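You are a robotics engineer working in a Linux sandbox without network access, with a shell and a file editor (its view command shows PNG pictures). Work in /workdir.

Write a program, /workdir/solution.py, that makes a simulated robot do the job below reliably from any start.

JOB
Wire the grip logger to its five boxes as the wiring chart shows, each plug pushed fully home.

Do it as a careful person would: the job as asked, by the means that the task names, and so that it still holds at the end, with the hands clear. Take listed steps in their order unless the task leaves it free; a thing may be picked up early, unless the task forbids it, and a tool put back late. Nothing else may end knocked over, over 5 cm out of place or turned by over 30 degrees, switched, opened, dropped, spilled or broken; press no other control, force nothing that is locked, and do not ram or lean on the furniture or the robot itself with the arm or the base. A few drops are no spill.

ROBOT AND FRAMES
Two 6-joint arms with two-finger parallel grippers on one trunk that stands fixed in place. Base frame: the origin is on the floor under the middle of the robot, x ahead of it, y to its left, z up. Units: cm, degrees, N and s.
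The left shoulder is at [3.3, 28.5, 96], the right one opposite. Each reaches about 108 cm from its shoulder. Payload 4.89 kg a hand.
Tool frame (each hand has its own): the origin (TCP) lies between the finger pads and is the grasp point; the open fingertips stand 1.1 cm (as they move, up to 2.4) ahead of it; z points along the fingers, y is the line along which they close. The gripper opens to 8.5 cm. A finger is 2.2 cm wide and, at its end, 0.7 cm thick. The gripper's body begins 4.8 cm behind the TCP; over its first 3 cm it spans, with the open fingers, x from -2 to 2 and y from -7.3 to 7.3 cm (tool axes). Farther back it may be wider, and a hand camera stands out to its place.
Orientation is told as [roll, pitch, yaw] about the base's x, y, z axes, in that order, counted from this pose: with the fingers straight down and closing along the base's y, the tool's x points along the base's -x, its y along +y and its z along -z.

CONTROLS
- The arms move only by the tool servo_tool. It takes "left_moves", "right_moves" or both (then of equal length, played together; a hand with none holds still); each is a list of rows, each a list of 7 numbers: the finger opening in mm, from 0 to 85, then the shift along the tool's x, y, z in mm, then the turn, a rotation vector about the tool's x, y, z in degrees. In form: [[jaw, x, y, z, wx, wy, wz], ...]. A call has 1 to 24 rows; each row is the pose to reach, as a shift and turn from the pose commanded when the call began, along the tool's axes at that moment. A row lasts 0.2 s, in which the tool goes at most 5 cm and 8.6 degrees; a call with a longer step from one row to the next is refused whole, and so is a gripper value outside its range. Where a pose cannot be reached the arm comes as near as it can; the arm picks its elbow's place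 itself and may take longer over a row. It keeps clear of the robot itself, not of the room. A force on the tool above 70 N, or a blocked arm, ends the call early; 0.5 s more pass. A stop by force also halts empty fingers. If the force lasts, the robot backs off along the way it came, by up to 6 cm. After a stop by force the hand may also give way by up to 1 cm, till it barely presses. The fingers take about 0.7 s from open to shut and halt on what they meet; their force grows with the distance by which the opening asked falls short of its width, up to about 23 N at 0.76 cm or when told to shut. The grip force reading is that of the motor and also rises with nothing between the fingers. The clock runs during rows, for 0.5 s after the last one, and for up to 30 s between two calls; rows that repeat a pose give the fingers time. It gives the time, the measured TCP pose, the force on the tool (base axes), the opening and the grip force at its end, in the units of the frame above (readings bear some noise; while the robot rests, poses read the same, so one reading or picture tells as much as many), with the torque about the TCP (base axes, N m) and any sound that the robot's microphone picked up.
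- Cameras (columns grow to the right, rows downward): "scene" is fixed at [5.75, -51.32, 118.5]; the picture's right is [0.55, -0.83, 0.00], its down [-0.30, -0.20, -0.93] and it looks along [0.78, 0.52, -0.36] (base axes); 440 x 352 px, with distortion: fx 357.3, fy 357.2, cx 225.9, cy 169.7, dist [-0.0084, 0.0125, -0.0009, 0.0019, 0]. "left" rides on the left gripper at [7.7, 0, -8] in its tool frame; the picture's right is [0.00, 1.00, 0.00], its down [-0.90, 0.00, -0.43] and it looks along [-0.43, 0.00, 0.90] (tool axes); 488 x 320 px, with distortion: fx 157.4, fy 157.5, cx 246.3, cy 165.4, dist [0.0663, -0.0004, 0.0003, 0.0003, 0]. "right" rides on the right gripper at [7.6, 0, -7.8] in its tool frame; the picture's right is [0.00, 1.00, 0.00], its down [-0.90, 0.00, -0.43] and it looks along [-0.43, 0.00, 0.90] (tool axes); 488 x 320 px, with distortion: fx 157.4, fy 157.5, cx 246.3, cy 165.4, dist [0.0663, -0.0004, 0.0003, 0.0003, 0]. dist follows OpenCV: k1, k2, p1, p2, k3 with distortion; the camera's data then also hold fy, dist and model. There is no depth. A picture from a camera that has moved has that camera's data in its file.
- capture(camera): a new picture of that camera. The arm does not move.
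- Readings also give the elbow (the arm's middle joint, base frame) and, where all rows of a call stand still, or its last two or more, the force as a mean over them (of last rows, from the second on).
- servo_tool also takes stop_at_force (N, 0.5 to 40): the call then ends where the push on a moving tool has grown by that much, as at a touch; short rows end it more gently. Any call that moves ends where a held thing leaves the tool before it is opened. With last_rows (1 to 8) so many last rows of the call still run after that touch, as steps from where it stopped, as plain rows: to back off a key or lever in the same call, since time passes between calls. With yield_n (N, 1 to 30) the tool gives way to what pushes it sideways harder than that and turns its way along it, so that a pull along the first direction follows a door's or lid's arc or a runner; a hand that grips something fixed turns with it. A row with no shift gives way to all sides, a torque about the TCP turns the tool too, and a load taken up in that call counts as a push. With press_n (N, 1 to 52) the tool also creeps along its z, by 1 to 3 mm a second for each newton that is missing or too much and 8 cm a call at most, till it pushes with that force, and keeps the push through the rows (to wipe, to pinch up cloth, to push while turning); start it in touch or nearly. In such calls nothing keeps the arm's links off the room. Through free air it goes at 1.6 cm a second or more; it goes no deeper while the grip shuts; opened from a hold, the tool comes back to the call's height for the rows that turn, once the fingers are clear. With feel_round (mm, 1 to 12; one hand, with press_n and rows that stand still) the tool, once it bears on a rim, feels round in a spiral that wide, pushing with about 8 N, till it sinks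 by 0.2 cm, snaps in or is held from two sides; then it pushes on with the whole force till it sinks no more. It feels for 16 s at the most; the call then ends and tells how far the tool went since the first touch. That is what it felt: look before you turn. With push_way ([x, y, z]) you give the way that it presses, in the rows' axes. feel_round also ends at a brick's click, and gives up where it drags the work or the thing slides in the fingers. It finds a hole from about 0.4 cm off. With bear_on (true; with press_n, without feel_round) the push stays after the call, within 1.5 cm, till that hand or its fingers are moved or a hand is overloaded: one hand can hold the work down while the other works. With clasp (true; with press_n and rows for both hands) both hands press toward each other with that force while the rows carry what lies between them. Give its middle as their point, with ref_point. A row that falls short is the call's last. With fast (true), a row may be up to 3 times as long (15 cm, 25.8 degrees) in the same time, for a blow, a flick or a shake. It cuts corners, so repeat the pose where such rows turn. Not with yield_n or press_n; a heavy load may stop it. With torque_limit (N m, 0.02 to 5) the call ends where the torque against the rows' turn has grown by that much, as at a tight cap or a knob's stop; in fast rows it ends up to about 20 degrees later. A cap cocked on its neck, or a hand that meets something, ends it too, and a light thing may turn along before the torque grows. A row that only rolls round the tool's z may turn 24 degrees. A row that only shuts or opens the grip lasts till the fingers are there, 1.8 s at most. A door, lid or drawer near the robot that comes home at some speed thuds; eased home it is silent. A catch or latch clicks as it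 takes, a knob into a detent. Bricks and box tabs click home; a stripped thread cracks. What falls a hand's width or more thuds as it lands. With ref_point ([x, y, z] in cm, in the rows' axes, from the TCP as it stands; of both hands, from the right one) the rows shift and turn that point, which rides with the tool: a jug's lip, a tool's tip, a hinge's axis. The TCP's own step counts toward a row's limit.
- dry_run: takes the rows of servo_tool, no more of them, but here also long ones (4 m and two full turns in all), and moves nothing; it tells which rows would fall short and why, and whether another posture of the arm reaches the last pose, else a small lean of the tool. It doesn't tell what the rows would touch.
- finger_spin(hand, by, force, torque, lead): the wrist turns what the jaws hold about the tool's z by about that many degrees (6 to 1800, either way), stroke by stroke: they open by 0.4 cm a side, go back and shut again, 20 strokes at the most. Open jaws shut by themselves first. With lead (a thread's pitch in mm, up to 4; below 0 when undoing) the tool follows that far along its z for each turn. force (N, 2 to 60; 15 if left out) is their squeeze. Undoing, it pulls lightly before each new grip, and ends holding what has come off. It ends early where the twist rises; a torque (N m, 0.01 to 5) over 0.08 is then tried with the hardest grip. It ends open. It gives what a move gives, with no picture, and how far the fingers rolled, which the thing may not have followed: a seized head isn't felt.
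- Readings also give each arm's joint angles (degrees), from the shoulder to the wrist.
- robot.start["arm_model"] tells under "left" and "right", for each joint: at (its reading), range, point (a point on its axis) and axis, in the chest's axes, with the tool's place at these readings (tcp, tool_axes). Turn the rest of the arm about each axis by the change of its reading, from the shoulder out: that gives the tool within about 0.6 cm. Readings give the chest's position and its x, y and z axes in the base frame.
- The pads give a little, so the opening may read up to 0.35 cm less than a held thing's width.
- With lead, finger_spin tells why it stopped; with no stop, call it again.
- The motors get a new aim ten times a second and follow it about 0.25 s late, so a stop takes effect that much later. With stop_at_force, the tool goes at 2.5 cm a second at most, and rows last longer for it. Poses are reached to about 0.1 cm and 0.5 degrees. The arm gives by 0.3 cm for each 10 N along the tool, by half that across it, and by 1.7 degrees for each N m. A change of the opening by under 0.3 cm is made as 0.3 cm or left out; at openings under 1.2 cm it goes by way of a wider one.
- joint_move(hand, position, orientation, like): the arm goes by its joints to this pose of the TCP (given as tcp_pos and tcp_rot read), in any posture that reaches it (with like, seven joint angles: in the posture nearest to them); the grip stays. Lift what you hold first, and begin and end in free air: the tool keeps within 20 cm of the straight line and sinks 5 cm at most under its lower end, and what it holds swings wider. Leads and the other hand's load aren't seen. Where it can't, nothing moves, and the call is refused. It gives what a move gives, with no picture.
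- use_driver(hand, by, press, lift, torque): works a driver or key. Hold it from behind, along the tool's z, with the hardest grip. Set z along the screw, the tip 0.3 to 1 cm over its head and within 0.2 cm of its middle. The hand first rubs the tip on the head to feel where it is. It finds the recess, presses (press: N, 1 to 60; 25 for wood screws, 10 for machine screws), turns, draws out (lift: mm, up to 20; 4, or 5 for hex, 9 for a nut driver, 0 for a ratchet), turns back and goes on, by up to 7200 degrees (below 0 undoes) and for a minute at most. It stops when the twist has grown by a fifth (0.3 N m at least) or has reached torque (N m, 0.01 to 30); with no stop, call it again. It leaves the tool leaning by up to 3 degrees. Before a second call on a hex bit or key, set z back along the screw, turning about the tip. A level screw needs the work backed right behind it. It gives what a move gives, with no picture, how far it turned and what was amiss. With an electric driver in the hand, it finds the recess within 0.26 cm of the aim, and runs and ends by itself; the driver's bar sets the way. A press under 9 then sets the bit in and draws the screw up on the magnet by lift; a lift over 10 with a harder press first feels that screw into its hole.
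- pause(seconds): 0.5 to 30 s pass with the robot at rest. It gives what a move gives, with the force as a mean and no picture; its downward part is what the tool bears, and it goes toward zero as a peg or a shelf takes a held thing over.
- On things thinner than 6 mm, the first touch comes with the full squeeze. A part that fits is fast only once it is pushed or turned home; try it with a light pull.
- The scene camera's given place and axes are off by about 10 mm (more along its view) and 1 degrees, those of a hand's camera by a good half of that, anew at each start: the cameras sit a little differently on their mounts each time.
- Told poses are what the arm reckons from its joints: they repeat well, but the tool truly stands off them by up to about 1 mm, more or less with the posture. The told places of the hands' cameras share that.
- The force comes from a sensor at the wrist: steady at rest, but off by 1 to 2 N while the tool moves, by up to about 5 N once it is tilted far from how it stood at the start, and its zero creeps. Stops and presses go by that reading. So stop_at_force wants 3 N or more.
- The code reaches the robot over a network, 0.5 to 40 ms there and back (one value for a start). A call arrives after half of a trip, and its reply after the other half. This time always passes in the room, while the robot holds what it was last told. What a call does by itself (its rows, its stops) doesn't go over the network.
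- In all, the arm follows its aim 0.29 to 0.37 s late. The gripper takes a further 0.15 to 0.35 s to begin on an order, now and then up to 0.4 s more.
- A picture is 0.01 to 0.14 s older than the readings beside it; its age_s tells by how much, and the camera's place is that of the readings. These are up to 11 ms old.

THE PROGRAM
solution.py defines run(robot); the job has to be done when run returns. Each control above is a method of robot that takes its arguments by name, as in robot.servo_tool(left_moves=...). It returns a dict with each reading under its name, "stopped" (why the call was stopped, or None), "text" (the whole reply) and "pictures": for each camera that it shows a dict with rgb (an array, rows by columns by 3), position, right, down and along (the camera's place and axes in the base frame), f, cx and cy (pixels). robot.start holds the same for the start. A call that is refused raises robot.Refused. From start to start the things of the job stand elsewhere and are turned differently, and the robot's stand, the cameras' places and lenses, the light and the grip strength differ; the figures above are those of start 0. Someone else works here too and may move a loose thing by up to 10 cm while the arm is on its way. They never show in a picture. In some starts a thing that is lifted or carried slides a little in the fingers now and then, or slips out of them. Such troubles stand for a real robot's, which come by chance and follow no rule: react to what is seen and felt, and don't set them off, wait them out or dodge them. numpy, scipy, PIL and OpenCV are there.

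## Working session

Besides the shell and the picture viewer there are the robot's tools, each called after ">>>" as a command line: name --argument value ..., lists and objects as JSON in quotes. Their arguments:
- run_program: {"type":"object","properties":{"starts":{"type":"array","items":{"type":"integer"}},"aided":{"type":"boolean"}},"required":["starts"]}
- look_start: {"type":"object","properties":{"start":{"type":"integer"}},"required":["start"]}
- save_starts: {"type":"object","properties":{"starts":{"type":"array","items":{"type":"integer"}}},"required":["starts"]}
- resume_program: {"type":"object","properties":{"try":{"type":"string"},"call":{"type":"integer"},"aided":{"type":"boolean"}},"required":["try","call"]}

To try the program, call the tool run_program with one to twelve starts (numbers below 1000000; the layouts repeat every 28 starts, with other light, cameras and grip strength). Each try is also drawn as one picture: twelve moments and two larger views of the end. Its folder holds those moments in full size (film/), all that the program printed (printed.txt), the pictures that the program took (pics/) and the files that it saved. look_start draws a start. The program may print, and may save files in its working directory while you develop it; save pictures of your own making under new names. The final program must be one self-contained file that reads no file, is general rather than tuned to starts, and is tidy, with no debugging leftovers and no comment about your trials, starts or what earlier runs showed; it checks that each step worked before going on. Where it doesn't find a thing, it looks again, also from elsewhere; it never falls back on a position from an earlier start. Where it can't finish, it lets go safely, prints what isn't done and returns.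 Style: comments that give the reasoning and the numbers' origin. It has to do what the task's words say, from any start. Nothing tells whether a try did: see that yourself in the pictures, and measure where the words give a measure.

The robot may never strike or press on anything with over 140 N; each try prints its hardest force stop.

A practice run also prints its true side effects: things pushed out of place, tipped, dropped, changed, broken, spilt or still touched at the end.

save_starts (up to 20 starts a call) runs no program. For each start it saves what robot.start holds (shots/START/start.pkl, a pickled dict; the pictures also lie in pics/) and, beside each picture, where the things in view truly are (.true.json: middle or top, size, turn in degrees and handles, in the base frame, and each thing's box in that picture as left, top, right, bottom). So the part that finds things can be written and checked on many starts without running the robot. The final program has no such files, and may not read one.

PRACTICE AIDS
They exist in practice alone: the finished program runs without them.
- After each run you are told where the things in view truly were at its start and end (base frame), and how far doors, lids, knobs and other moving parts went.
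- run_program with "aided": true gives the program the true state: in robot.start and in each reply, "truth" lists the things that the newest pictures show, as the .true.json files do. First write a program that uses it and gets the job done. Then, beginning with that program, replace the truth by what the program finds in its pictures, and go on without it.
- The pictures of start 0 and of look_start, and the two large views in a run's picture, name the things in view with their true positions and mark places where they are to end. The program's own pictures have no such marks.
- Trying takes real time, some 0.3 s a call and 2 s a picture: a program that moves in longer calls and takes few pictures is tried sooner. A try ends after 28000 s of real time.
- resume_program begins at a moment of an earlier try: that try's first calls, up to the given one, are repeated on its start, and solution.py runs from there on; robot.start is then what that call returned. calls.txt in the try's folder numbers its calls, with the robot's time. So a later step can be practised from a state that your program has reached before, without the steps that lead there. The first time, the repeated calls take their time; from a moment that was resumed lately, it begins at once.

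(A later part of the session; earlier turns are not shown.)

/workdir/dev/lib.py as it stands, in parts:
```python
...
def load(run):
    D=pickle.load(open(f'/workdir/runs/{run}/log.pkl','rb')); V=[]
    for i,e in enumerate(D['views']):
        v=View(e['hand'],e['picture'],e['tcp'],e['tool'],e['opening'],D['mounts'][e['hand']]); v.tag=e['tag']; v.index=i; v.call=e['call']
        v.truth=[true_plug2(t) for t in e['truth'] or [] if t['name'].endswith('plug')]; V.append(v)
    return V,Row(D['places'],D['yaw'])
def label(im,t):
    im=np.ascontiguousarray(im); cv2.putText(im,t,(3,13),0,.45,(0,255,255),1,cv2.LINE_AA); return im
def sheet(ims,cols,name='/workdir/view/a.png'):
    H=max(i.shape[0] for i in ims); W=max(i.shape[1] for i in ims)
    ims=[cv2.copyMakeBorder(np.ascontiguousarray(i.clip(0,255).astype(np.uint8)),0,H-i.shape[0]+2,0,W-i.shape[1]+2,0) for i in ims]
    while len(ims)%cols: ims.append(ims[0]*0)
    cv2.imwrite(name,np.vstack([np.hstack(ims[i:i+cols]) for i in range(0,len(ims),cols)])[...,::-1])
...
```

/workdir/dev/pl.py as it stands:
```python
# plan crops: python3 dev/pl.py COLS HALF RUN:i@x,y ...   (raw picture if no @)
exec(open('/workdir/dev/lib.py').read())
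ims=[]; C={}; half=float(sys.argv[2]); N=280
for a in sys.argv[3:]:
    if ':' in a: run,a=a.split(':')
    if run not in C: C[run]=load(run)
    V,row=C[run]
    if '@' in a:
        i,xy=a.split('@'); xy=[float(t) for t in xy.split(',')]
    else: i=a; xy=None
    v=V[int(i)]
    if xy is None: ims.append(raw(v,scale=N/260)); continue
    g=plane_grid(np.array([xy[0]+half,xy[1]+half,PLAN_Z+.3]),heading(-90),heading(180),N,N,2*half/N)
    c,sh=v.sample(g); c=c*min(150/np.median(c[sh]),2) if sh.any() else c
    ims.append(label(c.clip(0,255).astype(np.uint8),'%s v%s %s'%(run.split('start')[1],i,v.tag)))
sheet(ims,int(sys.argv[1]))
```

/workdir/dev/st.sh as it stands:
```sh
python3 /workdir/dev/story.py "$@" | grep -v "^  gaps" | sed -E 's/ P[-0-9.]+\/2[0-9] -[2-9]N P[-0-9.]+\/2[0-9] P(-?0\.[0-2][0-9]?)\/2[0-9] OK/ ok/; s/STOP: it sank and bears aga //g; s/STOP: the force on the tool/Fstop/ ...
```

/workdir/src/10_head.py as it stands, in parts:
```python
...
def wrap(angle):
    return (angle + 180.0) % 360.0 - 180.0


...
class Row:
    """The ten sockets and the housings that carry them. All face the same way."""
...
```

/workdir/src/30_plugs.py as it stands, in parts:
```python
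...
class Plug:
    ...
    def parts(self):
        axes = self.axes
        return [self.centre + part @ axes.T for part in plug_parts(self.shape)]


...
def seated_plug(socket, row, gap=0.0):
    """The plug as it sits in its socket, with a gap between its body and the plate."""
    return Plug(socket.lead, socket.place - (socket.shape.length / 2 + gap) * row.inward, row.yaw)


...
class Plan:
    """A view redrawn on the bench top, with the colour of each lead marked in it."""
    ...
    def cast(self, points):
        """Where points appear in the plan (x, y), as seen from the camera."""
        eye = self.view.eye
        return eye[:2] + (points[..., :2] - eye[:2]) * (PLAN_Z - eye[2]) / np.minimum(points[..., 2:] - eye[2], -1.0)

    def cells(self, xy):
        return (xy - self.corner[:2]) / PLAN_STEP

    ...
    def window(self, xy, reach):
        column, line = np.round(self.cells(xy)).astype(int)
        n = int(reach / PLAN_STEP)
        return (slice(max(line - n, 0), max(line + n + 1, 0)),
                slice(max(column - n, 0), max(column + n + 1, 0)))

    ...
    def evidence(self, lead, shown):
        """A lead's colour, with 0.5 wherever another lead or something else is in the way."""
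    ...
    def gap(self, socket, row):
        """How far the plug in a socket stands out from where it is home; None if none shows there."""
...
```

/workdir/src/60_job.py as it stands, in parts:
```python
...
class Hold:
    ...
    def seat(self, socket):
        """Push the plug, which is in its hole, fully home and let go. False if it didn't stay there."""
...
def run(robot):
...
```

>>> run_program --starts '[7,8,10,11,12,13,14,15]' --aided true

```text
start 7: the program ran to its end; ended at 755 s after 416 calls; force stops 0; side effects: none; picture: runs/013_start7/film.png
truly, at the start (base frame, cm): black lead middle [76.9, 20.1, 74.3]; black plug middle [69.3, 13.8, 74.7], turned 95.0 degrees; black plug middle [68.3, 24.9, 74.6], turned 96.0 degrees; red lead middle [81.6, 36.2, 74.3]; red plug middle [71.1, 32.2, 74.7], turned 80.0 degrees; red plug middle [73.1, 43.5, 74.7], turned 80.0 degrees; yellow lead middle [77.1, 12.6, 74.3]; yellow plug middle [67.9, 6.4, 74.7], turned 91.0 degrees; yellow plug middle [67.6, 17.9, 74.8], turned 95.0 degrees; white lead middle [77.5, -27.2, 74.2]; white plug middle [73.8, -36.3, 74.5], turned 122.0 degrees; white plug middle [67.7, -26.7, 74.5], turned 123.0 degrees; green lead middle [78.7, -5.2, 74.2]; green plug middle [76.3, -14.6, 74.6], turned 129.0 degrees; green plug middle [69.0, -5.7, 74.6], turned 129.0 degrees
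truly, at the end (base frame, cm): black lead middle [79.6, 17.3, 76.1]; black plug middle [85.1, 11.8, 77.6], turned -90.0 degrees; red lead middle [75.4, 14.8, 75.5]; red plug middle [85.9, 7.4, 77.6], turned -90.0 degrees; red plug middle [85.9, 22.5, 77.6], turned -90.0 degrees; yellow lead middle [75.8, -4.4, 75.3]; yellow plug middle [85.9, -15.5, 77.6], turned -90.0 degrees; yellow plug middle [85.9, 3.0, 77.6], turned -90.0 degrees; white lead middle [76.1, -13.5, 75.5]; white plug middle [85.0, -25.5, 77.6], turned -90.0 degrees; white plug middle [85.1, -1.4, 77.6], turned -90.0 degrees; green lead middle [78.3, -20.6, 76.1]; green plug middle [85.2, -35.5, 77.6], turned -90.0 degrees; green plug middle [85.2, -5.8, 77.6], turned -90.0 degrees
All ten plugs are home.

start 8: the program ran to its end; ended at 907 s after 508 calls; force stops 0; side effects: none; picture: runs/013_start8/film.png
truly, at the start (base frame, cm): black lead middle [79.2, 20.8, 74.3]; black plug middle [75.8, 18.1, 75.0], turned 119.0 degrees; black plug middle [69.5, 27.4, 74.6], turned 121.0 degrees; red lead middle [89.0, 40.4, 74.3]; red plug middle [80.5, 33.1, 74.7], turned 100.0 degrees; red plug middle [78.5, 44.4, 74.7], turned 100.0 degrees; yellow lead middle [83.6, -4.3, 74.7]; yellow plug middle [80.2, -10.7, 74.7], turned 93.0 degrees; yellow plug middle [79.5, 0.7, 74.7], turned 94.0 degrees; white lead middle [78.1, -41.9, 74.2]; white plug middle [70.4, -48.1, 74.5], turned 94.0 degrees; white plug middle [69.7, -36.7, 74.5], turned 94.0 degrees; green lead middle [79.1, -19.9, 74.2]; green plug middle [75.1, -26.8, 74.6], turned 123.0 degrees; green plug middle [69.0, -17.2, 74.6], turned 123.0 degrees
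truly, at the end (base frame, cm): black lead middle [78.6, 16.7, 75.6]; black plug middle [85.1, 6.8, 77.5], turned -90.0 degrees; black plug middle [85.1, 29.5, 77.6], turned -90.0 degrees; red lead middle [75.4, 9.8, 75.4]; red plug middle [85.9, 2.4, 77.6], turned -90.0 degrees; red plug middle [85.9, 17.5, 77.6], turned -90.0 degrees; yellow lead middle [80.7, -14.7, 76.5]; yellow plug middle [85.9, -20.5, 77.6], turned -90.0 degrees; yellow plug middle [85.9, -2.0, 77.6], turned -90.0 degrees; white lead middle [76.4, -18.5, 75.6]; white plug middle [85.0, -30.5, 77.6], turned -90.0 degrees; white plug middle [85.0, -6.4, 77.6], turned -90.0 degrees; green lead middle [77.1, -25.9, 75.3]; green plug middle [85.2, -40.5, 77.6], turned -90.0 degrees; green plug middle [85.2, -10.9, 77.6], turned -87.0 degrees
All ten plugs are home.

start 10: the program ran to its end; ended at 761 s after 413 calls; force stops 0; side effects: none; picture: runs/013_start10/film.png
truly, at the start (base frame, cm): black lead middle [75.3, 3.3, 74.2]; black plug middle [67.7, -3.0, 74.6], turned 95.0 degrees; black plug middle [66.7, 8.3, 74.6], turned 95.0 degrees; red lead middle [77.0, 33.9, 74.3]; red plug middle [67.1, 28.7, 74.7], turned 87.0 degrees; red plug middle [67.7, 40.0, 74.7], turned 87.0 degrees; yellow lead middle [81.0, -4.4, 74.3]; yellow plug middle [75.5, -10.1, 74.7], turned 120.0 degrees; yellow plug middle [72.7, 2.2, 74.7], turned 114.0 degrees; white lead middle [79.4, -34.9, 74.3]; white plug middle [75.5, -44.1, 74.5], turned 120.0 degrees; white plug middle [69.6, -34.4, 74.5], turned 125.0 degrees; green lead middle [78.8, -24.4, 74.3]; green plug middle [68.6, -25.0, 74.7], turned 57.0 degrees; green plug middle [75.4, -15.7, 74.6], turned 60.0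 degrees
truly, at the end (base frame, cm): black lead middle [76.1, 18.3, 75.3]; black plug middle [85.1, 6.8, 77.6], turned -90.0 degrees; black plug middle [85.1, 29.5, 77.6], turned -90.0 degrees; red lead middle [75.3, 9.8, 75.4]; red plug middle [85.9, 2.4, 77.6], turned -90.0 degrees; red plug middle [85.9, 17.5, 77.6], turned -90.0 degrees; yellow lead middle [77.7, -12.6, 76.1]; yellow plug middle [85.9, -20.5, 77.6], turned -90.0 degrees; yellow plug middle [85.9, -2.0, 77.6], turned -90.0 degrees; white lead middle [76.2, -18.4, 75.7]; white plug middle [85.0, -30.5, 77.6], turned -90.0 degrees; white plug middle [85.0, -6.4, 77.6], turned -90.0 degrees; green lead middle [78.2, -25.4, 75.7]; green plug middle [85.2, -40.5, 77.6], turned -90.0 degrees; green plug middle [85.2, -10.8, 77.6], turned -90.0 degrees
All ten plugs are home.

start 11: the program ran to its end; ended at 768 s after 429 calls; force stops 0; side effects: none; picture: runs/013_start11/film.png
truly, at the start (base frame, cm): black lead middle [75.7, 9.2, 74.2]; black plug middle [66.0, 7.1, 74.6], turned 67.0 degrees; black plug middle [70.4, 17.7, 74.6], turned 67.0 degrees; red lead middle [84.6, 29.7, 74.3]; red plug middle [80.4, 28.7, 74.7], turned 88.0 degrees; red plug middle [80.8, 40.1, 74.7], turned 88.0 degrees; yellow lead middle [82.3, -5.3, 74.3]; yellow plug middle [74.9, -12.7, 74.7], turned 90.0 degrees; yellow plug middle [74.9, -1.3, 74.7], turned 90.0 degrees; white lead middle [78.7, -39.2, 74.2]; white plug middle [70.3, -44.4, 74.5], turned 86.0 degrees; white plug middle [71.0, -33.0, 74.5], turned 86.0 degrees; green lead middle [81.7, -21.6, 74.2]; green plug middle [77.4, -28.7, 74.6], turned 87.0 degrees; green plug middle [78.0, -17.4, 74.6], turned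 87.0 degrees
truly, at the end (base frame, cm): black lead middle [77.5, 18.7, 75.6]; black plug middle [85.1, 6.8, 77.6], turned -90.0 degrees; black plug middle [85.1, 29.5, 77.6], turned -90.0 degrees; red lead middle [76.6, 9.7, 75.6]; red plug middle [85.9, 2.4, 77.6], turned -90.0 degrees; red plug middle [85.9, 17.5, 77.6], turned -90.0 degrees; yellow lead middle [76.9, -11.2, 75.3]; yellow plug middle [85.9, -20.5, 77.6], turned -90.0 degrees; yellow plug middle [85.9, -2.0, 77.6], turned -90.0 degrees; white lead middle [76.3, -18.3, 75.6]; white plug middle [85.0, -30.5, 77.6], turned -90.0 degrees; white plug middle [85.0, -6.4, 77.6], turned -90.0 degrees; green lead middle [76.9, -25.4, 75.5]; green plug middle [85.2, -40.5, 77.6], turned -90.0 degrees; green plug middle [85.2, -10.8, 77.6], turned -90.0 degrees
All ten plugs are home.

start 12: the program ran to its end; ended at 768 s after 420 calls; force stops 0; side effects: none; picture: runs/013_start12/film.png
truly, at the start (base frame, cm): black lead middle [80.3, 6.6, 74.2]; black plug middle [71.1, 3.1, 74.6], turned 76.0 degrees; black plug middle [73.9, 14.1, 74.6], turned 76.0 degrees; red lead middle [81.7, 25.7, 74.3]; red plug middle [73.2, 20.9, 74.7], turned 97.0 degrees; red plug middle [71.7, 32.2, 74.7], turned 97.0 degrees; yellow lead middle [77.6, -11.9, 74.3]; yellow plug middle [66.7, -13.8, 74.7], turned 68.0 degrees; yellow plug middle [71.0, -3.2, 74.7], turned 68.0 degrees; white lead middle [82.4, -43.7, 74.3]; white plug middle [81.3, -48.8, 74.5], turned 110.0 degrees; white plug middle [77.4, -38.1, 74.5], turned 110.0 degrees; green lead middle [77.5, -28.8, 74.3]; green plug middle [66.7, -31.5, 74.6], turned 53.0 degrees; green plug middle [75.0, -20.3, 74.6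], turned 42.0 degrees
truly, at the end (base frame, cm): black lead middle [76.8, 13.4, 75.8]; black plug middle [85.1, 1.8, 77.6], turned -90.0 degrees; black plug middle [85.1, 24.5, 77.6], turned -89.0 degrees; red lead middle [75.6, 4.5, 75.5]; red plug middle [85.9, -2.6, 77.6], turned -90.0 degrees; red plug middle [85.9, 12.5, 77.6], turned -90.0 degrees; yellow lead middle [76.4, -16.5, 75.3]; yellow plug middle [85.9, -25.5, 77.6], turned -90.0 degrees; yellow plug middle [85.9, -7.0, 77.6], turned -90.0 degrees; white lead middle [77.0, -23.9, 75.7]; white plug middle [85.1, -35.5, 77.6], turned -90.0 degrees; white plug middle [85.1, -11.4, 77.6], turned -90.0 degrees; green lead middle [80.1, -30.1, 76.9]; green plug middle [85.2, -45.5, 77.6], turned -90.0 degrees; green plug middle [85.3, -15.8, 77.6], turned -90.0 degrees
All ten plugs are home.

start 13: the program ran to its end; ended at 760 s after 398 calls; force stops 0; side effects: none; picture: runs/013_start13/film.png
truly, at the start (base frame, cm): black lead middle [77.4, 7.5, 74.5]; black plug middle [70.8, -3.4, 74.6], turned 84.0 degrees; black plug middle [72.0, 7.9, 74.7], turned 84.0 degrees; red lead middle [83.1, 30.0, 74.3]; red plug middle [75.4, 28.0, 74.7], turned 80.0 degrees; red plug middle [77.4, 39.3, 74.7], turned 80.0 degrees; yellow lead middle [82.2, 1.8, 76.0]; yellow plug middle [81.6, -8.0, 74.7], turned 107.0 degrees; yellow plug middle [78.3, 2.9, 74.7], turned 107.0 degrees; white lead middle [78.5, -44.7, 74.2]; white plug middle [69.4, -48.3, 74.5], turned 76.0 degrees; white plug middle [72.2, -37.3, 74.5], turned 76.0 degrees; green lead middle [77.3, -27.7, 74.2]; green plug middle [68.7, -32.2, 74.6], turned 81.0 degrees; green plug middle [70.5, -20.9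, 74.6], turned 81.0 degrees
truly, at the end (base frame, cm): black lead middle [77.4, 16.9, 75.9]; black plug middle [85.1, 6.7, 77.6], turned -89.0 degrees; black plug middle [85.1, 29.4, 77.6], turned -90.0 degrees; red lead middle [76.7, 13.1, 75.7]; red plug middle [85.9, 2.4, 77.6], turned -90.0 degrees; red plug middle [85.9, 17.5, 77.6], turned -90.0 degrees; yellow lead middle [79.6, -5.3, 77.0]; yellow plug middle [85.9, -20.5, 77.6], turned -91.0 degrees; yellow plug middle [85.9, -2.0, 77.6], turned -90.0 degrees; white lead middle [76.4, -18.4, 75.7]; white plug middle [85.0, -30.5, 77.6], turned -90.0 degrees; white plug middle [85.0, -6.5, 77.6], turned -90.0 degrees; green lead middle [77.4, -25.7, 75.2]; green plug middle [85.2, -40.5, 77.6], turned -90.0 degrees; green plug middle [85.2, -10.8, 77.6], turned -90.0 degrees
All ten plugs are home.

start 14: the program ran to its end; ended at 801 s after 423 calls; force stops 0; side effects: none; picture: runs/013_start14/film.png
truly, at the start (base frame, cm): black lead middle [77.6, 10.7, 74.2]; black plug middle [67.8, 9.3, 74.6], turned 63.0 degrees; black plug middle [73.0, 19.4, 74.6], turned 63.0 degrees; red lead middle [81.4, 32.7, 74.3]; red plug middle [71.4, 27.8, 74.7], turned 86.0 degrees; red plug middle [72.2, 39.1, 74.7], turned 86.0 degrees; yellow lead middle [80.3, -2.6, 74.3]; yellow plug middle [73.7, -11.3, 74.7], turned 111.0 degrees; yellow plug middle [69.5, -0.7, 74.7], turned 111.0 degrees; white lead middle [82.4, -38.5, 74.3]; white plug middle [81.2, -46.3, 74.5], turned 91.0 degrees; white plug middle [81.0, -34.9, 74.5], turned 91.0 degrees; green lead middle [77.9, -22.0, 74.2]; green plug middle [70.7, -28.5, 74.6], turned 96.0 degrees; green plug middle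 [69.5, -17.2, 74.6], turned 96.0 degrees
truly, at the end (base frame, cm): black lead middle [76.7, 18.2, 75.4]; black plug middle [85.1, 6.8, 77.6], turned -90.0 degrees; black plug middle [85.1, 29.5, 77.6], turned -90.0 degrees; red lead middle [75.1, 10.1, 75.4]; red plug middle [85.9, 2.4, 77.6], turned -90.0 degrees; red plug middle [85.9, 17.4, 77.6], turned -90.0 degrees; yellow lead middle [76.2, -11.4, 75.4]; yellow plug middle [85.9, -2.0, 77.6], turned -90.0 degrees; white lead middle [78.8, -22.0, 76.8]; white plug middle [85.0, -30.5, 77.6], turned -90.0 degrees; white plug middle [85.0, -6.4, 77.7], turned -90.0 degrees; green lead middle [79.1, -24.7, 75.7]; green plug middle [85.1, -40.4, 77.6], turned -94.0 degrees; green plug middle [85.2, -10.8, 77.6], turned -90.0 degrees
All ten plugs are home.

start 15: the program ran to its end; ended at 837 s after 458 calls; force stops 0; side effects: none; picture: runs/013_start15/film.png
truly, at the start (base frame, cm): black lead middle [76.8, 22.4, 74.2]; black plug middle [68.5, 16.9, 74.6], turned 89.0 degrees; black plug middle [68.8, 28.3, 74.6], turned 89.0 degrees; red lead middle [81.3, 36.1, 74.3]; red plug middle [71.1, 35.2, 74.7], turned 58.0 degrees; red plug middle [77.2, 44.9, 74.7], turned 58.0 degrees; yellow lead middle [82.0, -0.1, 74.3]; yellow plug middle [73.2, -5.1, 74.7], turned 70.0 degrees; yellow plug middle [77.1, 5.6, 74.7], turned 70.0 degrees; white lead middle [82.7, -33.6, 75.3]; white plug middle [86.1, -42.9, 74.5], turned 113.0 degrees; white plug middle [81.2, -32.7, 74.8], turned 131.0 degrees; green lead middle [74.0, -17.7, 74.2]; green plug middle [65.5, -22.2, 74.6], turned 82.0 degrees; green plug middle [67.1, -10.9, 74.6], turned 82.0 degrees
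truly, at the end (base frame, cm): black lead middle [76.9, 23.2, 75.2]; black plug middle [85.1, 11.8, 77.5], turned -90.0 degrees; black plug middle [85.1, 34.5, 77.6], turned -90.0 degrees; red lead middle [75.6, 15.0, 75.5]; red plug middle [85.9, 7.4, 77.6], turned -90.0 degrees; red plug middle [85.9, 22.5, 77.6], turned -90.0 degrees; yellow lead middle [77.0, -6.1, 75.6]; yellow plug middle [85.9, -15.5, 77.6], turned -90.0 degrees; yellow plug middle [85.9, 2.9, 77.6], turned -89.0 degrees; white lead middle [76.3, -15.6, 76.9]; white plug middle [85.0, -25.5, 77.6], turned -90.0 degrees; white plug middle [85.0, -1.4, 77.6], turned -90.0 degrees; green lead middle [79.0, -21.2, 77.2]; green plug middle [85.2, -35.5, 77.6], turned -92.0 degrees; green plug middle [85.2, -5.9, 77.6], turned -90.0 degrees
All ten plugs are home.
```

```bash
cd /workdir; bash dev/st.sh 013_start14 013_start8 013_start15; python3 dev/story.py 013_start | grep -E "^  gaps|^==" | cut -c1-400
```

```text
== 013_start14
46 c23 g(71,-28) -175 NETWORK: v16 R -173 a-0.6 D w1.54(1.1) b(1.0) ok
102 c55 g(69,-18) 144 NET: v22 R 145 a-0.6 D w1.54(1.0) b(0.9) ok
156 c86 y(75,-11) -157 RIGHT F: v28 R -159 a-0.4 D w1.47(0.7) b(0.8) ok
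216 c120 y(69,-0) 146 CH B: v34 L 145 a-0.4 D w1.54(0.8) b(0.6) ok
274 c154 w(81,-35) -178 VIDEO: v40 R 1 t12 a-0.6 BO {1^+18 43^ 44^ 4^+18 16+18} w1.73(-0.2 y180 p0) lay(75,-17,-40)
319 c172 w(76,-20) 164 VIDEO: <n3 m0.82 p-4 l0.0 t0 dz-0.2 y2> v46 R 161 t2 a-0.6 D {2^ 3^ 3^ 9^ 37} w1.82(0.7)
353 c187 w(76,-20) 164 VIDEO: <n3 m0.81 p-2 l0.0 t-1 dz-0.2 y1> v51 R 161 t4 a-0.6 D {14^ 9^ 4^ 16^ 34} w1.82(0.9)
386 c202 w(76,-20) 164 VIDEO: <n3 m0.81 p-2 l0.1 t0 dz-0.1 y1> v56 R 161 t4 a1.3 {26^ 14^ 6^ 24^ 34} w1.82(-1.0)
420 c217 w(80,-42) -162 CAMERA: v61 R -161 a-0.6 D {2^ 1^ 2 6^ 19} w1.73(1.4) b(1.4) P0.37/23 -3N P0.37/23 P0.32/22 OK
478 c248 w(76,-20) 142 VIDEO: <n3 m0.91 p-4 l0.0 t-7 dz-0.0 y1> v67 R 141 t2 a-0.6 D {28^ 21 17 28^ 34} w1.66(0.9 y-0 p-6) b(1.0) ok
534 c279 b(73,19) 153 SUPPLY: v73 L 152 a-0.6 D w1.31(1.0) b(0.9) ok
588 c310 b(66,10) -149 POWER: v79 L -150 a-0.6 D w1.31(1.1) b(1.0) ok
643 c341 r(73,28) 177 CH A: v85 L -174 a-0.4 D/12 w1.54(0.7) b(0.6) ok
710 c375 r(71,33) 106 LEFT F: v91 L 105 a-0.4 D w1.47(0.6) b(0.6) P-0.0/22 -1N FEEL v95 ok
== 013_start8
46 c23 g(75,-27) -146 NETWORK: v16 R -148 a-0.6 D {1^ 1 2 5^ 14} w1.51(1.0) b(0.9) ok
103 c55 g(68,-18) 155 NET: v22 R 154 a-0.6 D w1.48(1.0) b(1.0 y0 p6) P1.44/26 0N FEEL v26 ok
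164 c90 y(81,-11) -178 RIGHT F: v29 R 4 a2.9 B {26^ 18^ 6^ 23^+6 39+13 4} w0.64(3.0 y-180 p0) lay(72,-16,40)
200 c108 y(75,-12) -180 RIGHT F: v35 R 177 a-0.4 D w1.51(0.7) b(0.8) ok
260 c143 y(80,-4) 144 CH B: <n2 m0.89 p0 l0.0 t0 dz0.1 y0> v40 R 141 t0 a-0.4 D w1.48(0.5) b(0.5) ok
315 c176 w(70,-37) -177 VIDEO: v46 R 3 a-0.6 B w1.71(-0.4 y-179 p0) lay(67,-31,-40)
351 c194 w(67,-31) 155 VIDEO: v52 R 154 a-0.6 D w1.71(0.9) b(0.8) ok
415 c225 w(69,-42) -115 CAMERA: v58 R -114 a-0.6 D w1.68(0.9) b(0.9) ok
469 c255 b(76,18) -149 POWER: <n3 m0.64 p-2 l0.0 t5 dz-0.3 y4> v64 L -147 t4 a-0.6 D {2^ 10^ 9^ 4^+3 13+3} w1.33(0.8 y-0 p5) b(0.8 y-0 p7) P0.84/23 -0N FEEL v68 ok
540 c291 b(69,27) 178 SUPPLY: v71 L 172 a-0.6 D/7 w1.28(1.0) b(0.9) ok
595 c323 r(82,33) -169 CH A: v77 L 10 a1.5 B w1.48(1.5 y180 p0) lay(73,26,40)
631 c341 r(74,27) -137 CH A: v83 L -140 a-0.4 D w1.51(0.8) b(0.7) ok
695 c377 r(74,32) 97 LEFT F: v89 L 98 a-0.4 D w1.51(0.6) b(0.6 y0 p3) ok
763 c423 w(86,-6) 0 AGAIN VIDEO: w1.68(2.0) P1.1/22 -2N P1.1/22
783 c438 w(84,-5) -153 VIDEO: NOGRASP
783 c438 w(84,-5) 0 DRAW: v100 R 60 a-3.0 {6^ 18^ 21^ 10^+6 20+7} w0.2 lay(71,-14,60)
816 c452 w(71,-10) 67 VIDEO: v106 R 68 a-0.6 D w1.71(1.0) b(0.9) ok
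880 c491 y(86,-20) 0 AGAIN RIGHT F: w1.51(0.9) P0.19/24 -2N P0.19/24 P0.12/24
== 013_start15
46 c23 g(66,-22) 171 NETWORK: v16 R -8 a-0.6 B w1.48(-0.5 y-180 p0) lay(67,-28,40)
78 c41 g(67,-28) -149 NETWORK: v22 R -150 a-0.6 D w1.51(1.0) b(1.0) ok
135 c73 g(67,-11) 144 NET: v28 R 143 a-0.6 D w1.48(1.0) b(0.9 y0 p5) P0.06/24 -0N FEEL v32 ok
205 c113 y(74,-5) 158 RIGHT F: v35 R -21 a-0.4 B w1.51(-0.3 y-180 p0) lay(75,-11,40)
238 c131 y(75,-11) -157 RIGHT F: v41 R -158 a-0.4 D w1.51(0.7) b(0.6) ok
295 c166 y(77,5) 104 CH B: v47 L 105 a-0.4 D w1.48(0.6) b(0.7) P0.0/28 -2N FEEL v51 ok
362 c205 w(82,-33) -130 VIDEO: NOGRASP
362 c205 w(82,-33) 0 DRAW: v52 R -15 a-3.0 B {3^+13 37^ 40^ 13^+14 50+14} w0.32(3.1 y-110 p-5) lay(71,-44,-15)
391 c219 w(76,-41) -99 VIDEO: <n3 m0.88 p-4 l0.0 t-6 dz-0.1 y1> v58 R 84 t10 a-0.6 B {1^ 1 2 14^ 29} w1.73(-0.4 y180 p-4) lay(75,-29,-40)
433 c237 w(75,-30) 164 VIDEO: <n3 m0.95 p-14 l0.0 t-14 dz-0.0 y0> v64 R 158 t-8 a-0.6 D w1.73(0.5 y-1 p-14) b(1.0) ok
498 c269 w(76,-29) -171 CAMERA: v70 R -172 a-0.6 D w1.73(1.0) b(0.9) ok
555 c300 b(69,28) -180 SUPPLY: v76 L 173 a-0.6 D/6 w1.33(0.9) b(1.0) ok
612 c331 b(68,17) -178 POWER: v82 L -177 a-0.6 D w1.3(1.0) b(1.1 y-0 p3) ok
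668 c363 r(72,35) 146 CH A: v88 L -33 a-0.4 B w1.48(-0.3 y180 p0) lay(70,32,40)
704 c381 r(69,32) 177 CH A: v94 L -170 a-0.4 D/16 w1.51(0.6) b(0.6) ok
768 c416 r(73,36) 101 LEFT F: v100 L 100 a-0.4 D w1.48(0.6) b(0.6) ok
== 013_start10
  gaps SUY:0.39/0.04/-0.05 LER:0.54/-0.02/-0.08 POR:0.31/0.04/-0.08 CHA:0.59/-0.13/-0.04 CHB:0.64/-0.04/-0.05 VIO:0.66/0.01/-0. NET:0.64/-0.02/-0. RIR:0.58/-0.06/-0.06 CAA:0.63/-0.07/-0.03 NEK:0.62/-0.08/-0.05
== 013_start11
  gaps SUY:0.37/0.21/0.11 LER:0.55/0.00/0.02 POR:0.32/0.01/-0.02 CHA:0.61/-0.02/-0.01 CHB:0.60/0.01/-0.01 VIO:0.69/0.11/0.05 NET:0.64/0.10/0.03 RIR:0.61/-0.01/-0.04 CAA:0.73/0.26/0.02 NEK:0.61/-0.01/-0.
== 013_start12
  gaps SUY:0.39/0.01/0. LER:0.56/-0.08/-0.02 POR:0.34/0.15/-0.06 CHA:0.64/0.02/-0.06 CHB:0.61/0.08/-0.06 VIO:0.69/0.15/-0.09 NET:0.65/0.16/-0.11 RIR:0.63/0.10/-0.06 CAA:0.65/0.06/-0.16 NEK:0.62/0.01/-0.08
== 013_start13
  gaps SUY:0.34/-0.12/-0.09 LER:0.58/-0.11/-0.07 POR:0.28/-0.16/-0.09 CHA:0.64/-0.10/-0.07 CHB:0.68/0.02/-0.07 VIO:0.70/0.06/-0. NET:0.64/-0.02/-0.01 RIR:0.60/-0.01/-0.09 CAA:0.66/-0.02/-0.03 NEK:0.59/-0.05/-0.05
== 013_start14
  gaps SUY:0.34/-0.03/0.12 LER:0.50/-0.19/0.09 POR:0.39/0.05/0.03 CHA:0.64/0.00/0.07 CHB:0.63/0.06/0.04 VIO:0.65/-0.01/0.1 NET:0.61/0.15/0.1 RIR:0.61/-0.04/0.01 CAA:0.65/-0.03/0.05 NEK:0.61/0.05/0.11
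== 013_start15
  gaps SUY:0.34/0.00/-0.03 LER:0.52/-0.07/-0.02 POR:0.25/-0.09/-0.05 CHA:0.49/-0.09/-0.04 CHB:0.64/0.01/-0.04 VIO:0.69/0.16/0.03 NET:0.54/0.02/0.03 RIR:0.60/0.07/-0.03 CAA:0.49/0.03/0.03 NEK:0.57/0.01/0.01
== 013_start7
  gaps SUY:0.32/-0.08/-0.04 LER:0.50/-0.21/-0.02 POR:0.21/-0.06/-0.05 CHA:0.57/-0.06/-0.02 CHB:0.57/-0.09/-0. VIO:0.61/-0.04/-0.05 NET:0.63/0.03/0.06 RIR:0.59/-0.07/0.01 CAA:0.63/0.04/0.06 NEK:0.57/-0.07/0.04
== 013_start8
  gaps SUY:0.35/0.10/0.03 LER:0.58/-0.02/0.02 POR:0.25/-0.08/-0.03 CHA:0.57/-0.07/-0.01 CHB:0.64/-0.00/-0.01 VIO:0.31/1.16/0.03 NET:0.56/0.14/0.04 RIR:0.58/0.07/-0.03 CAA:0.62/-0.03/0. NEK:0.58/-0.07/-0.03
  gaps SUY:0.34/0.08/0.03 LER:0.59/-0.01/0.02 POR:0.27/-0.06/-0.03 CHA:0.54/-0.09/-0.01 CHB:0.63/-0.00/-0.01 VIO:0.58/0.09/0.03 NET:0.57/0.15/0.04 RIR:0.60/0.28/-0.03 CAA:0.64/0.00/0. NEK:0.61/-0.03/-0.03
```

View /workdir/runs/013_start14/film.png

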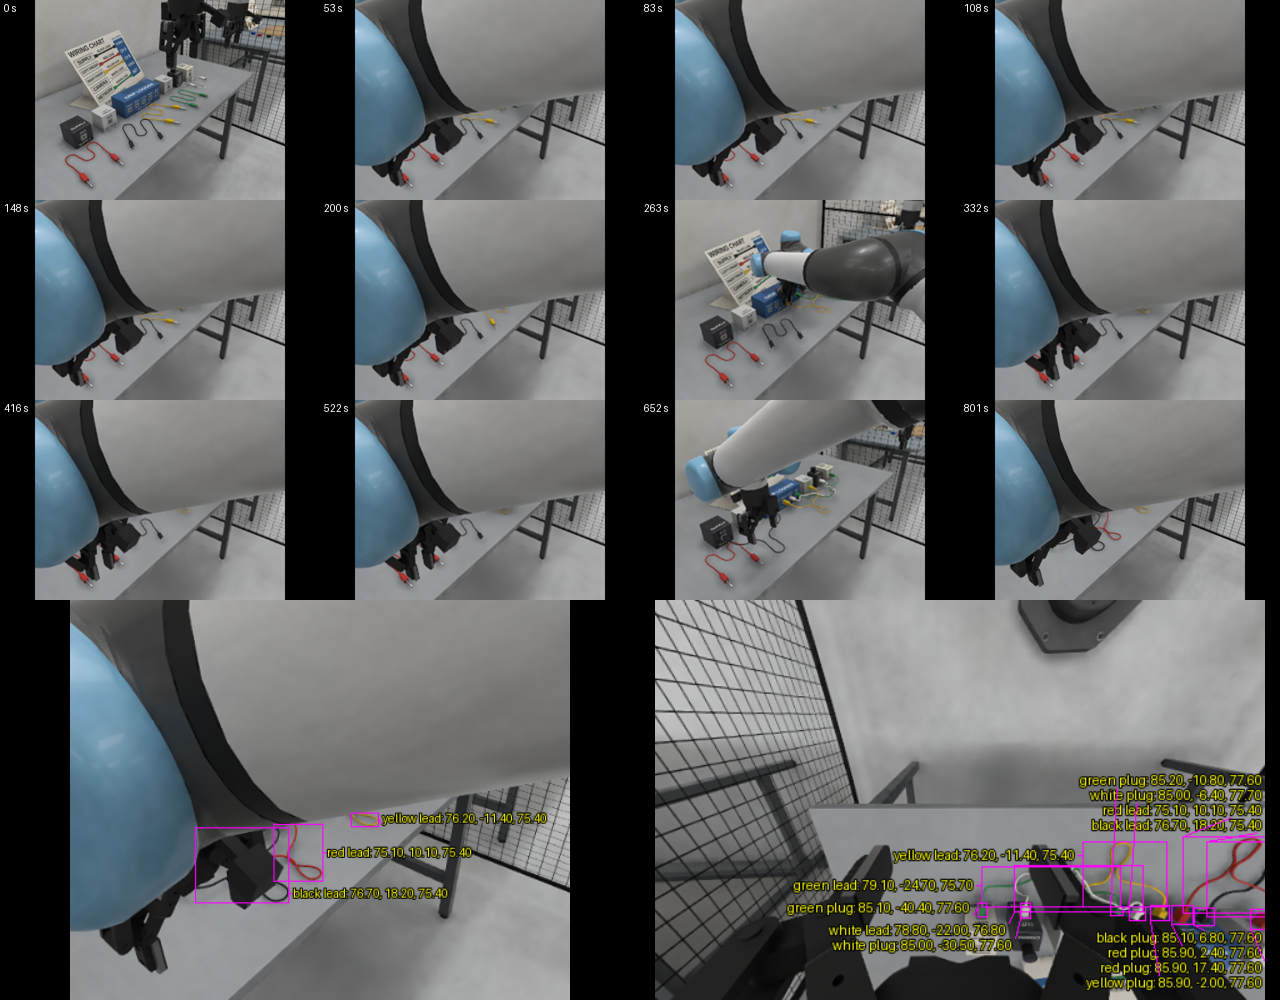

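```bash
cd /workdir && export OMP_NUM_THREADS=1 OPENBLAS_NUM_THREADS=1; cat > dev/seat.py <<'EOF'
# true seating history of every socket: python3 dev/seat.py PREFIX
exec(open('/workdir/dev/lib.py').read())
import os
for pre in sys.argv[1:]:
  for d in sorted(glob.glob('/workdir/runs/'+pre+'*')):
    D=pickle.load(open(d+'/log.pkl','rb')); row=Row(D['places'],D['yaw']); out=[]
    for s in row.sockets:
        H=[]
        for i,e in enumerate(D['views']):
            for t in e['truth'] or []:
                if t['name']==s.lead+' plug':
                    c=np.array(t['centre'])
                    if abs(c[1]-s.place[1])<.8 and c[2]>77 and c[0]>82.5:
                        want={'black':85.1,'white':85.0,'green':85.2}.get(s.lead,85.9)
                        h=(round(want-c[0],2),round(wrap(t['yaw']+90)),round(t['tilt']-90))
                        if not H or H[-1][1]!=h: H.append((i,h))
        H=[x for x in H if x[1][0]<.9 or x is not H[0]]
        if H and (H[-1][1][0]>0.04 or abs(H[-1][1][1])>1 or abs(H[-1][1][2])>2 or max(h[0] for _,h in H)>.15): out.append(s.name+' '+' '.join('v%d:%s'%(i,'/'.join(map(str,h))) for i,h in H))
    print(os.path.basename(d)); [print('   ',o[:260]) for o in out]
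EOF
python3 dev/seat.py 013_ 012_
```

```text
013_start10
013_start11
013_start12
013_start13
013_start14
    NETWORK v20:0.0/0/0 v63:0.0/1/5 v64:0.0/-4/0 v70:0.1/-4/0
013_start15
    NETWORK v26:0.0/0/0 v73:0.0/-2/0
013_start7
013_start8
    POWER v68:0.5/-1/3 v69:0.0/0/2
    VIDEO v56:0.0/0/0 v98:0.0/-1/0 v99:0.0/0/0 v109:1.6/0/0 v110:0.0/0/0
    NET v26:0.5/0/2 v27:-0.1/0/0 v31:0.0/0/0 v32:0.0/4/-2 v43:0.0/3/-2 v61:0.0/3/-1
012_start15
012_start19
    SUPPLY v83:0.0/0/0 v105:0.1/2/0 v106:0.1/3/0 v109:0.1/1/0 v121:0.1/3/0 v126:0.1/5/0 v127:0.1/4/0
012_start20
    CAMERA v61:1.5/-1/1 v62:0.0/0/1
012_start3
    POWER v173:0.0/-1/0 v184:0.0/4/0
    CH B v77:0.0/0/0 v105:0.0/1/0 v106:0.0/1/-2 v107:0.0/0/0 v150:0.0/-1/0 v151:0.0/0/1 v166:0.1/-1/1 v167:0.1/0/1 v172:0.1/-1/0
    NET v32:0.4/0/-2 v33:-0.1/0/1 v37:0.0/1/3 v38:0.0/4/2 v56:0.0/3/2 v127:0.0/3/1
012_start5
    SUPPLY v86:0.5/0/7 v99:1.8/0/0 v100:0.0/0/0 v105:0.1/5/0 v111:0.1/4/0
    NETWORK v37:0.6/-1/-5 v38:0.0/-1/-1 v60:0.0/-2/2 v61:0.0/-4/1 v62:0.0/-4/0 v66:0.0/-3/0 v73:0.0/-4/0 v74:0.0/-3/0
012_start6
    POWER v90:0.1/0/-3 v96:0.1/0/-2
    NETWORK v20:0.0/0/0 v77:0.1/-6/-2 v78:0.1/-5/-1
012_start8
    NET v26:-0.1/0/0 v30:0.0/0/0 v31:0.0/3/-2 v110:0.0/3/-1
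012_start9
    SUPPLY v69:0.0/0/0 v80:0.1/4/-1
    NET v26:0.0/0/2 v31:0.0/2/1 v37:0.0/1/1 v38:0.0/2/1 v61:0.0/2/0
    CAMERA v62:0.5/0/4 v63:0.0/0/2
```

```bash
cd /workdir && export OMP_NUM_THREADS=1 OPENBLAS_NUM_THREADS=1; grep -E "^ *[0-9]+ c[0-9]+ gap" runs/013_start8/dev.txt | head -10 | cut -c1-150; python3 dev/pl.py 4 6 013_start8:98@84,-6 99@84,-6 97@84,-6 100@84,-6 013_start14:41@80,-35 47@76,-20 52@76,-20 68@76,-20
```

```text
  754 c415 gap SUPPLY v93 m0.35 short 0.10 aside 0.06 true [ 0.03  0.12 -0.05]
  755 c417 gap LEFT FINGER v94 m0.58 short -0.02 aside 0.00 true [ 0.02  0.08 -0.04]
  755 c417 gap POWER v94 m0.25 short -0.08 aside -0.00 true [-0.03  0.08  0.09]
  759 c419 gap CH A v95 m0.57 short -0.07 aside -0.00 true [-0.01  0.08 -0.  ]
  759 c419 gap CH B v95 m0.64 short -0.00 aside -0.00 true [-0.01  0.07 -0.  ]
  759 c419 gap VIDEO v95 m0.31 short 1.16 aside 0.04 true [ 0.03  0.04 -0.01]
  761 c421 gap NET v96 m0.56 short 0.14 aside 0.18 true [ 0.04  0.15 -0.11]
  761 c421 gap RIGHT FINGER v96 m0.58 short 0.07 aside 0.05 true [-0.03  0.03 -0.01]
  763 c423 gap CAMERA v97 m0.62 short -0.03 aside -0.00 true [0.   0.01 0.  ]
  763 c423 gap NETWORK v97 m0.58 short -0.07 aside -0.03 true [-0.03  0.    0.  ]
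```

View /workdir/view/a.png

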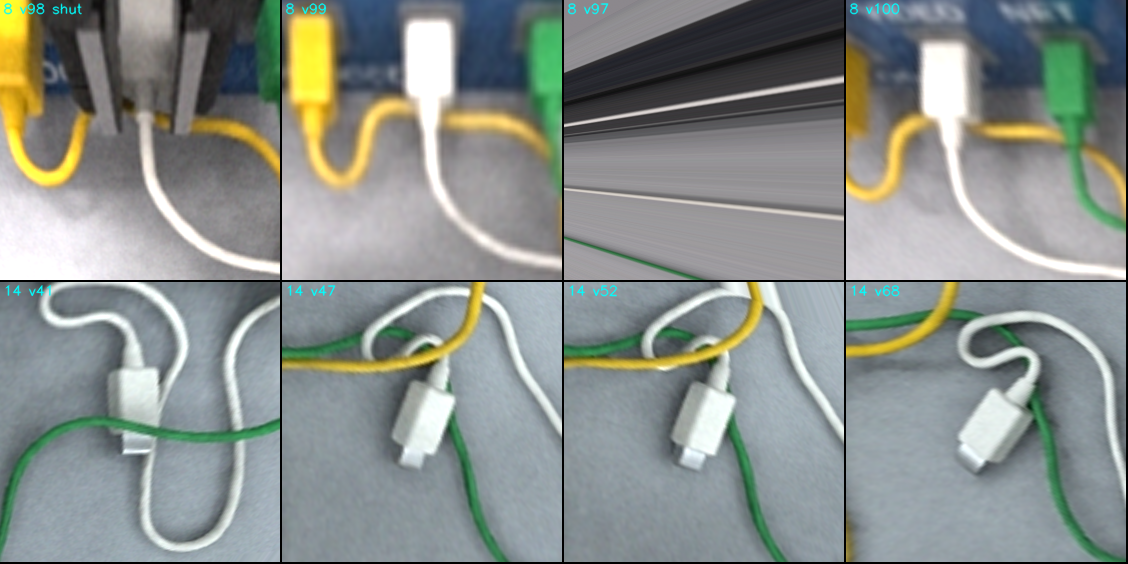

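```bash
cd /workdir && export OMP_NUM_THREADS=1 OPENBLAS_NUM_THREADS=1; cat > dev/t11.py <<'EOF'
exec(open('/workdir/dev/lib.py').read())
ims=[]
def case(run,i,name):
    V,row=load(run); v=V[i]
    for s in row.sockets: s.filled=True
    s=[s for s in row.sockets if s.name==name][0]
    P=Plan(v,row); p=seated_plug(s,row)
    w=P.window(P.cast(p.centre),5.0)
    a=(P.tint[w]*130).clip(0,255); a[~P.shown[w]]*=.5; a=a.astype(np.uint8)
    b=np.dstack([P.evidence(s.lead,P.shown)[w].clip(0,1)*255]*3).astype(np.uint8)
    k=2.5; g=P.gap(s,row)
    for im in (a,b):
        im=cv2.resize(im,None,fx=k,fy=k,interpolation=cv2.INTER_CUBIC)
        for part in p.parts():
            c=P.cells(P.cast(part))-(w[1].start,w[0].start)
            h=cv2.convexHull(np.round(((c+.5)*k-.5)*16).astype(np.int32)); cv2.polylines(im,[h],True,(0,255,255),1,cv2.LINE_AA,4)
        ims.append(label(im.transpose(1,0,2)[::-1,::-1],'%s v%d %.2f %.2f'%(run[9:],i,*P.last[:2])))
for c in (('013_start8',95,'VIDEO'),('013_start8',96,'VIDEO'),('013_start8',94,'POWER'),('013_start8',93,'SUPPLY')): case(*c)
sheet(ims,4)
EOF
python3 dev/t11.py
```

```text
(no output)
```

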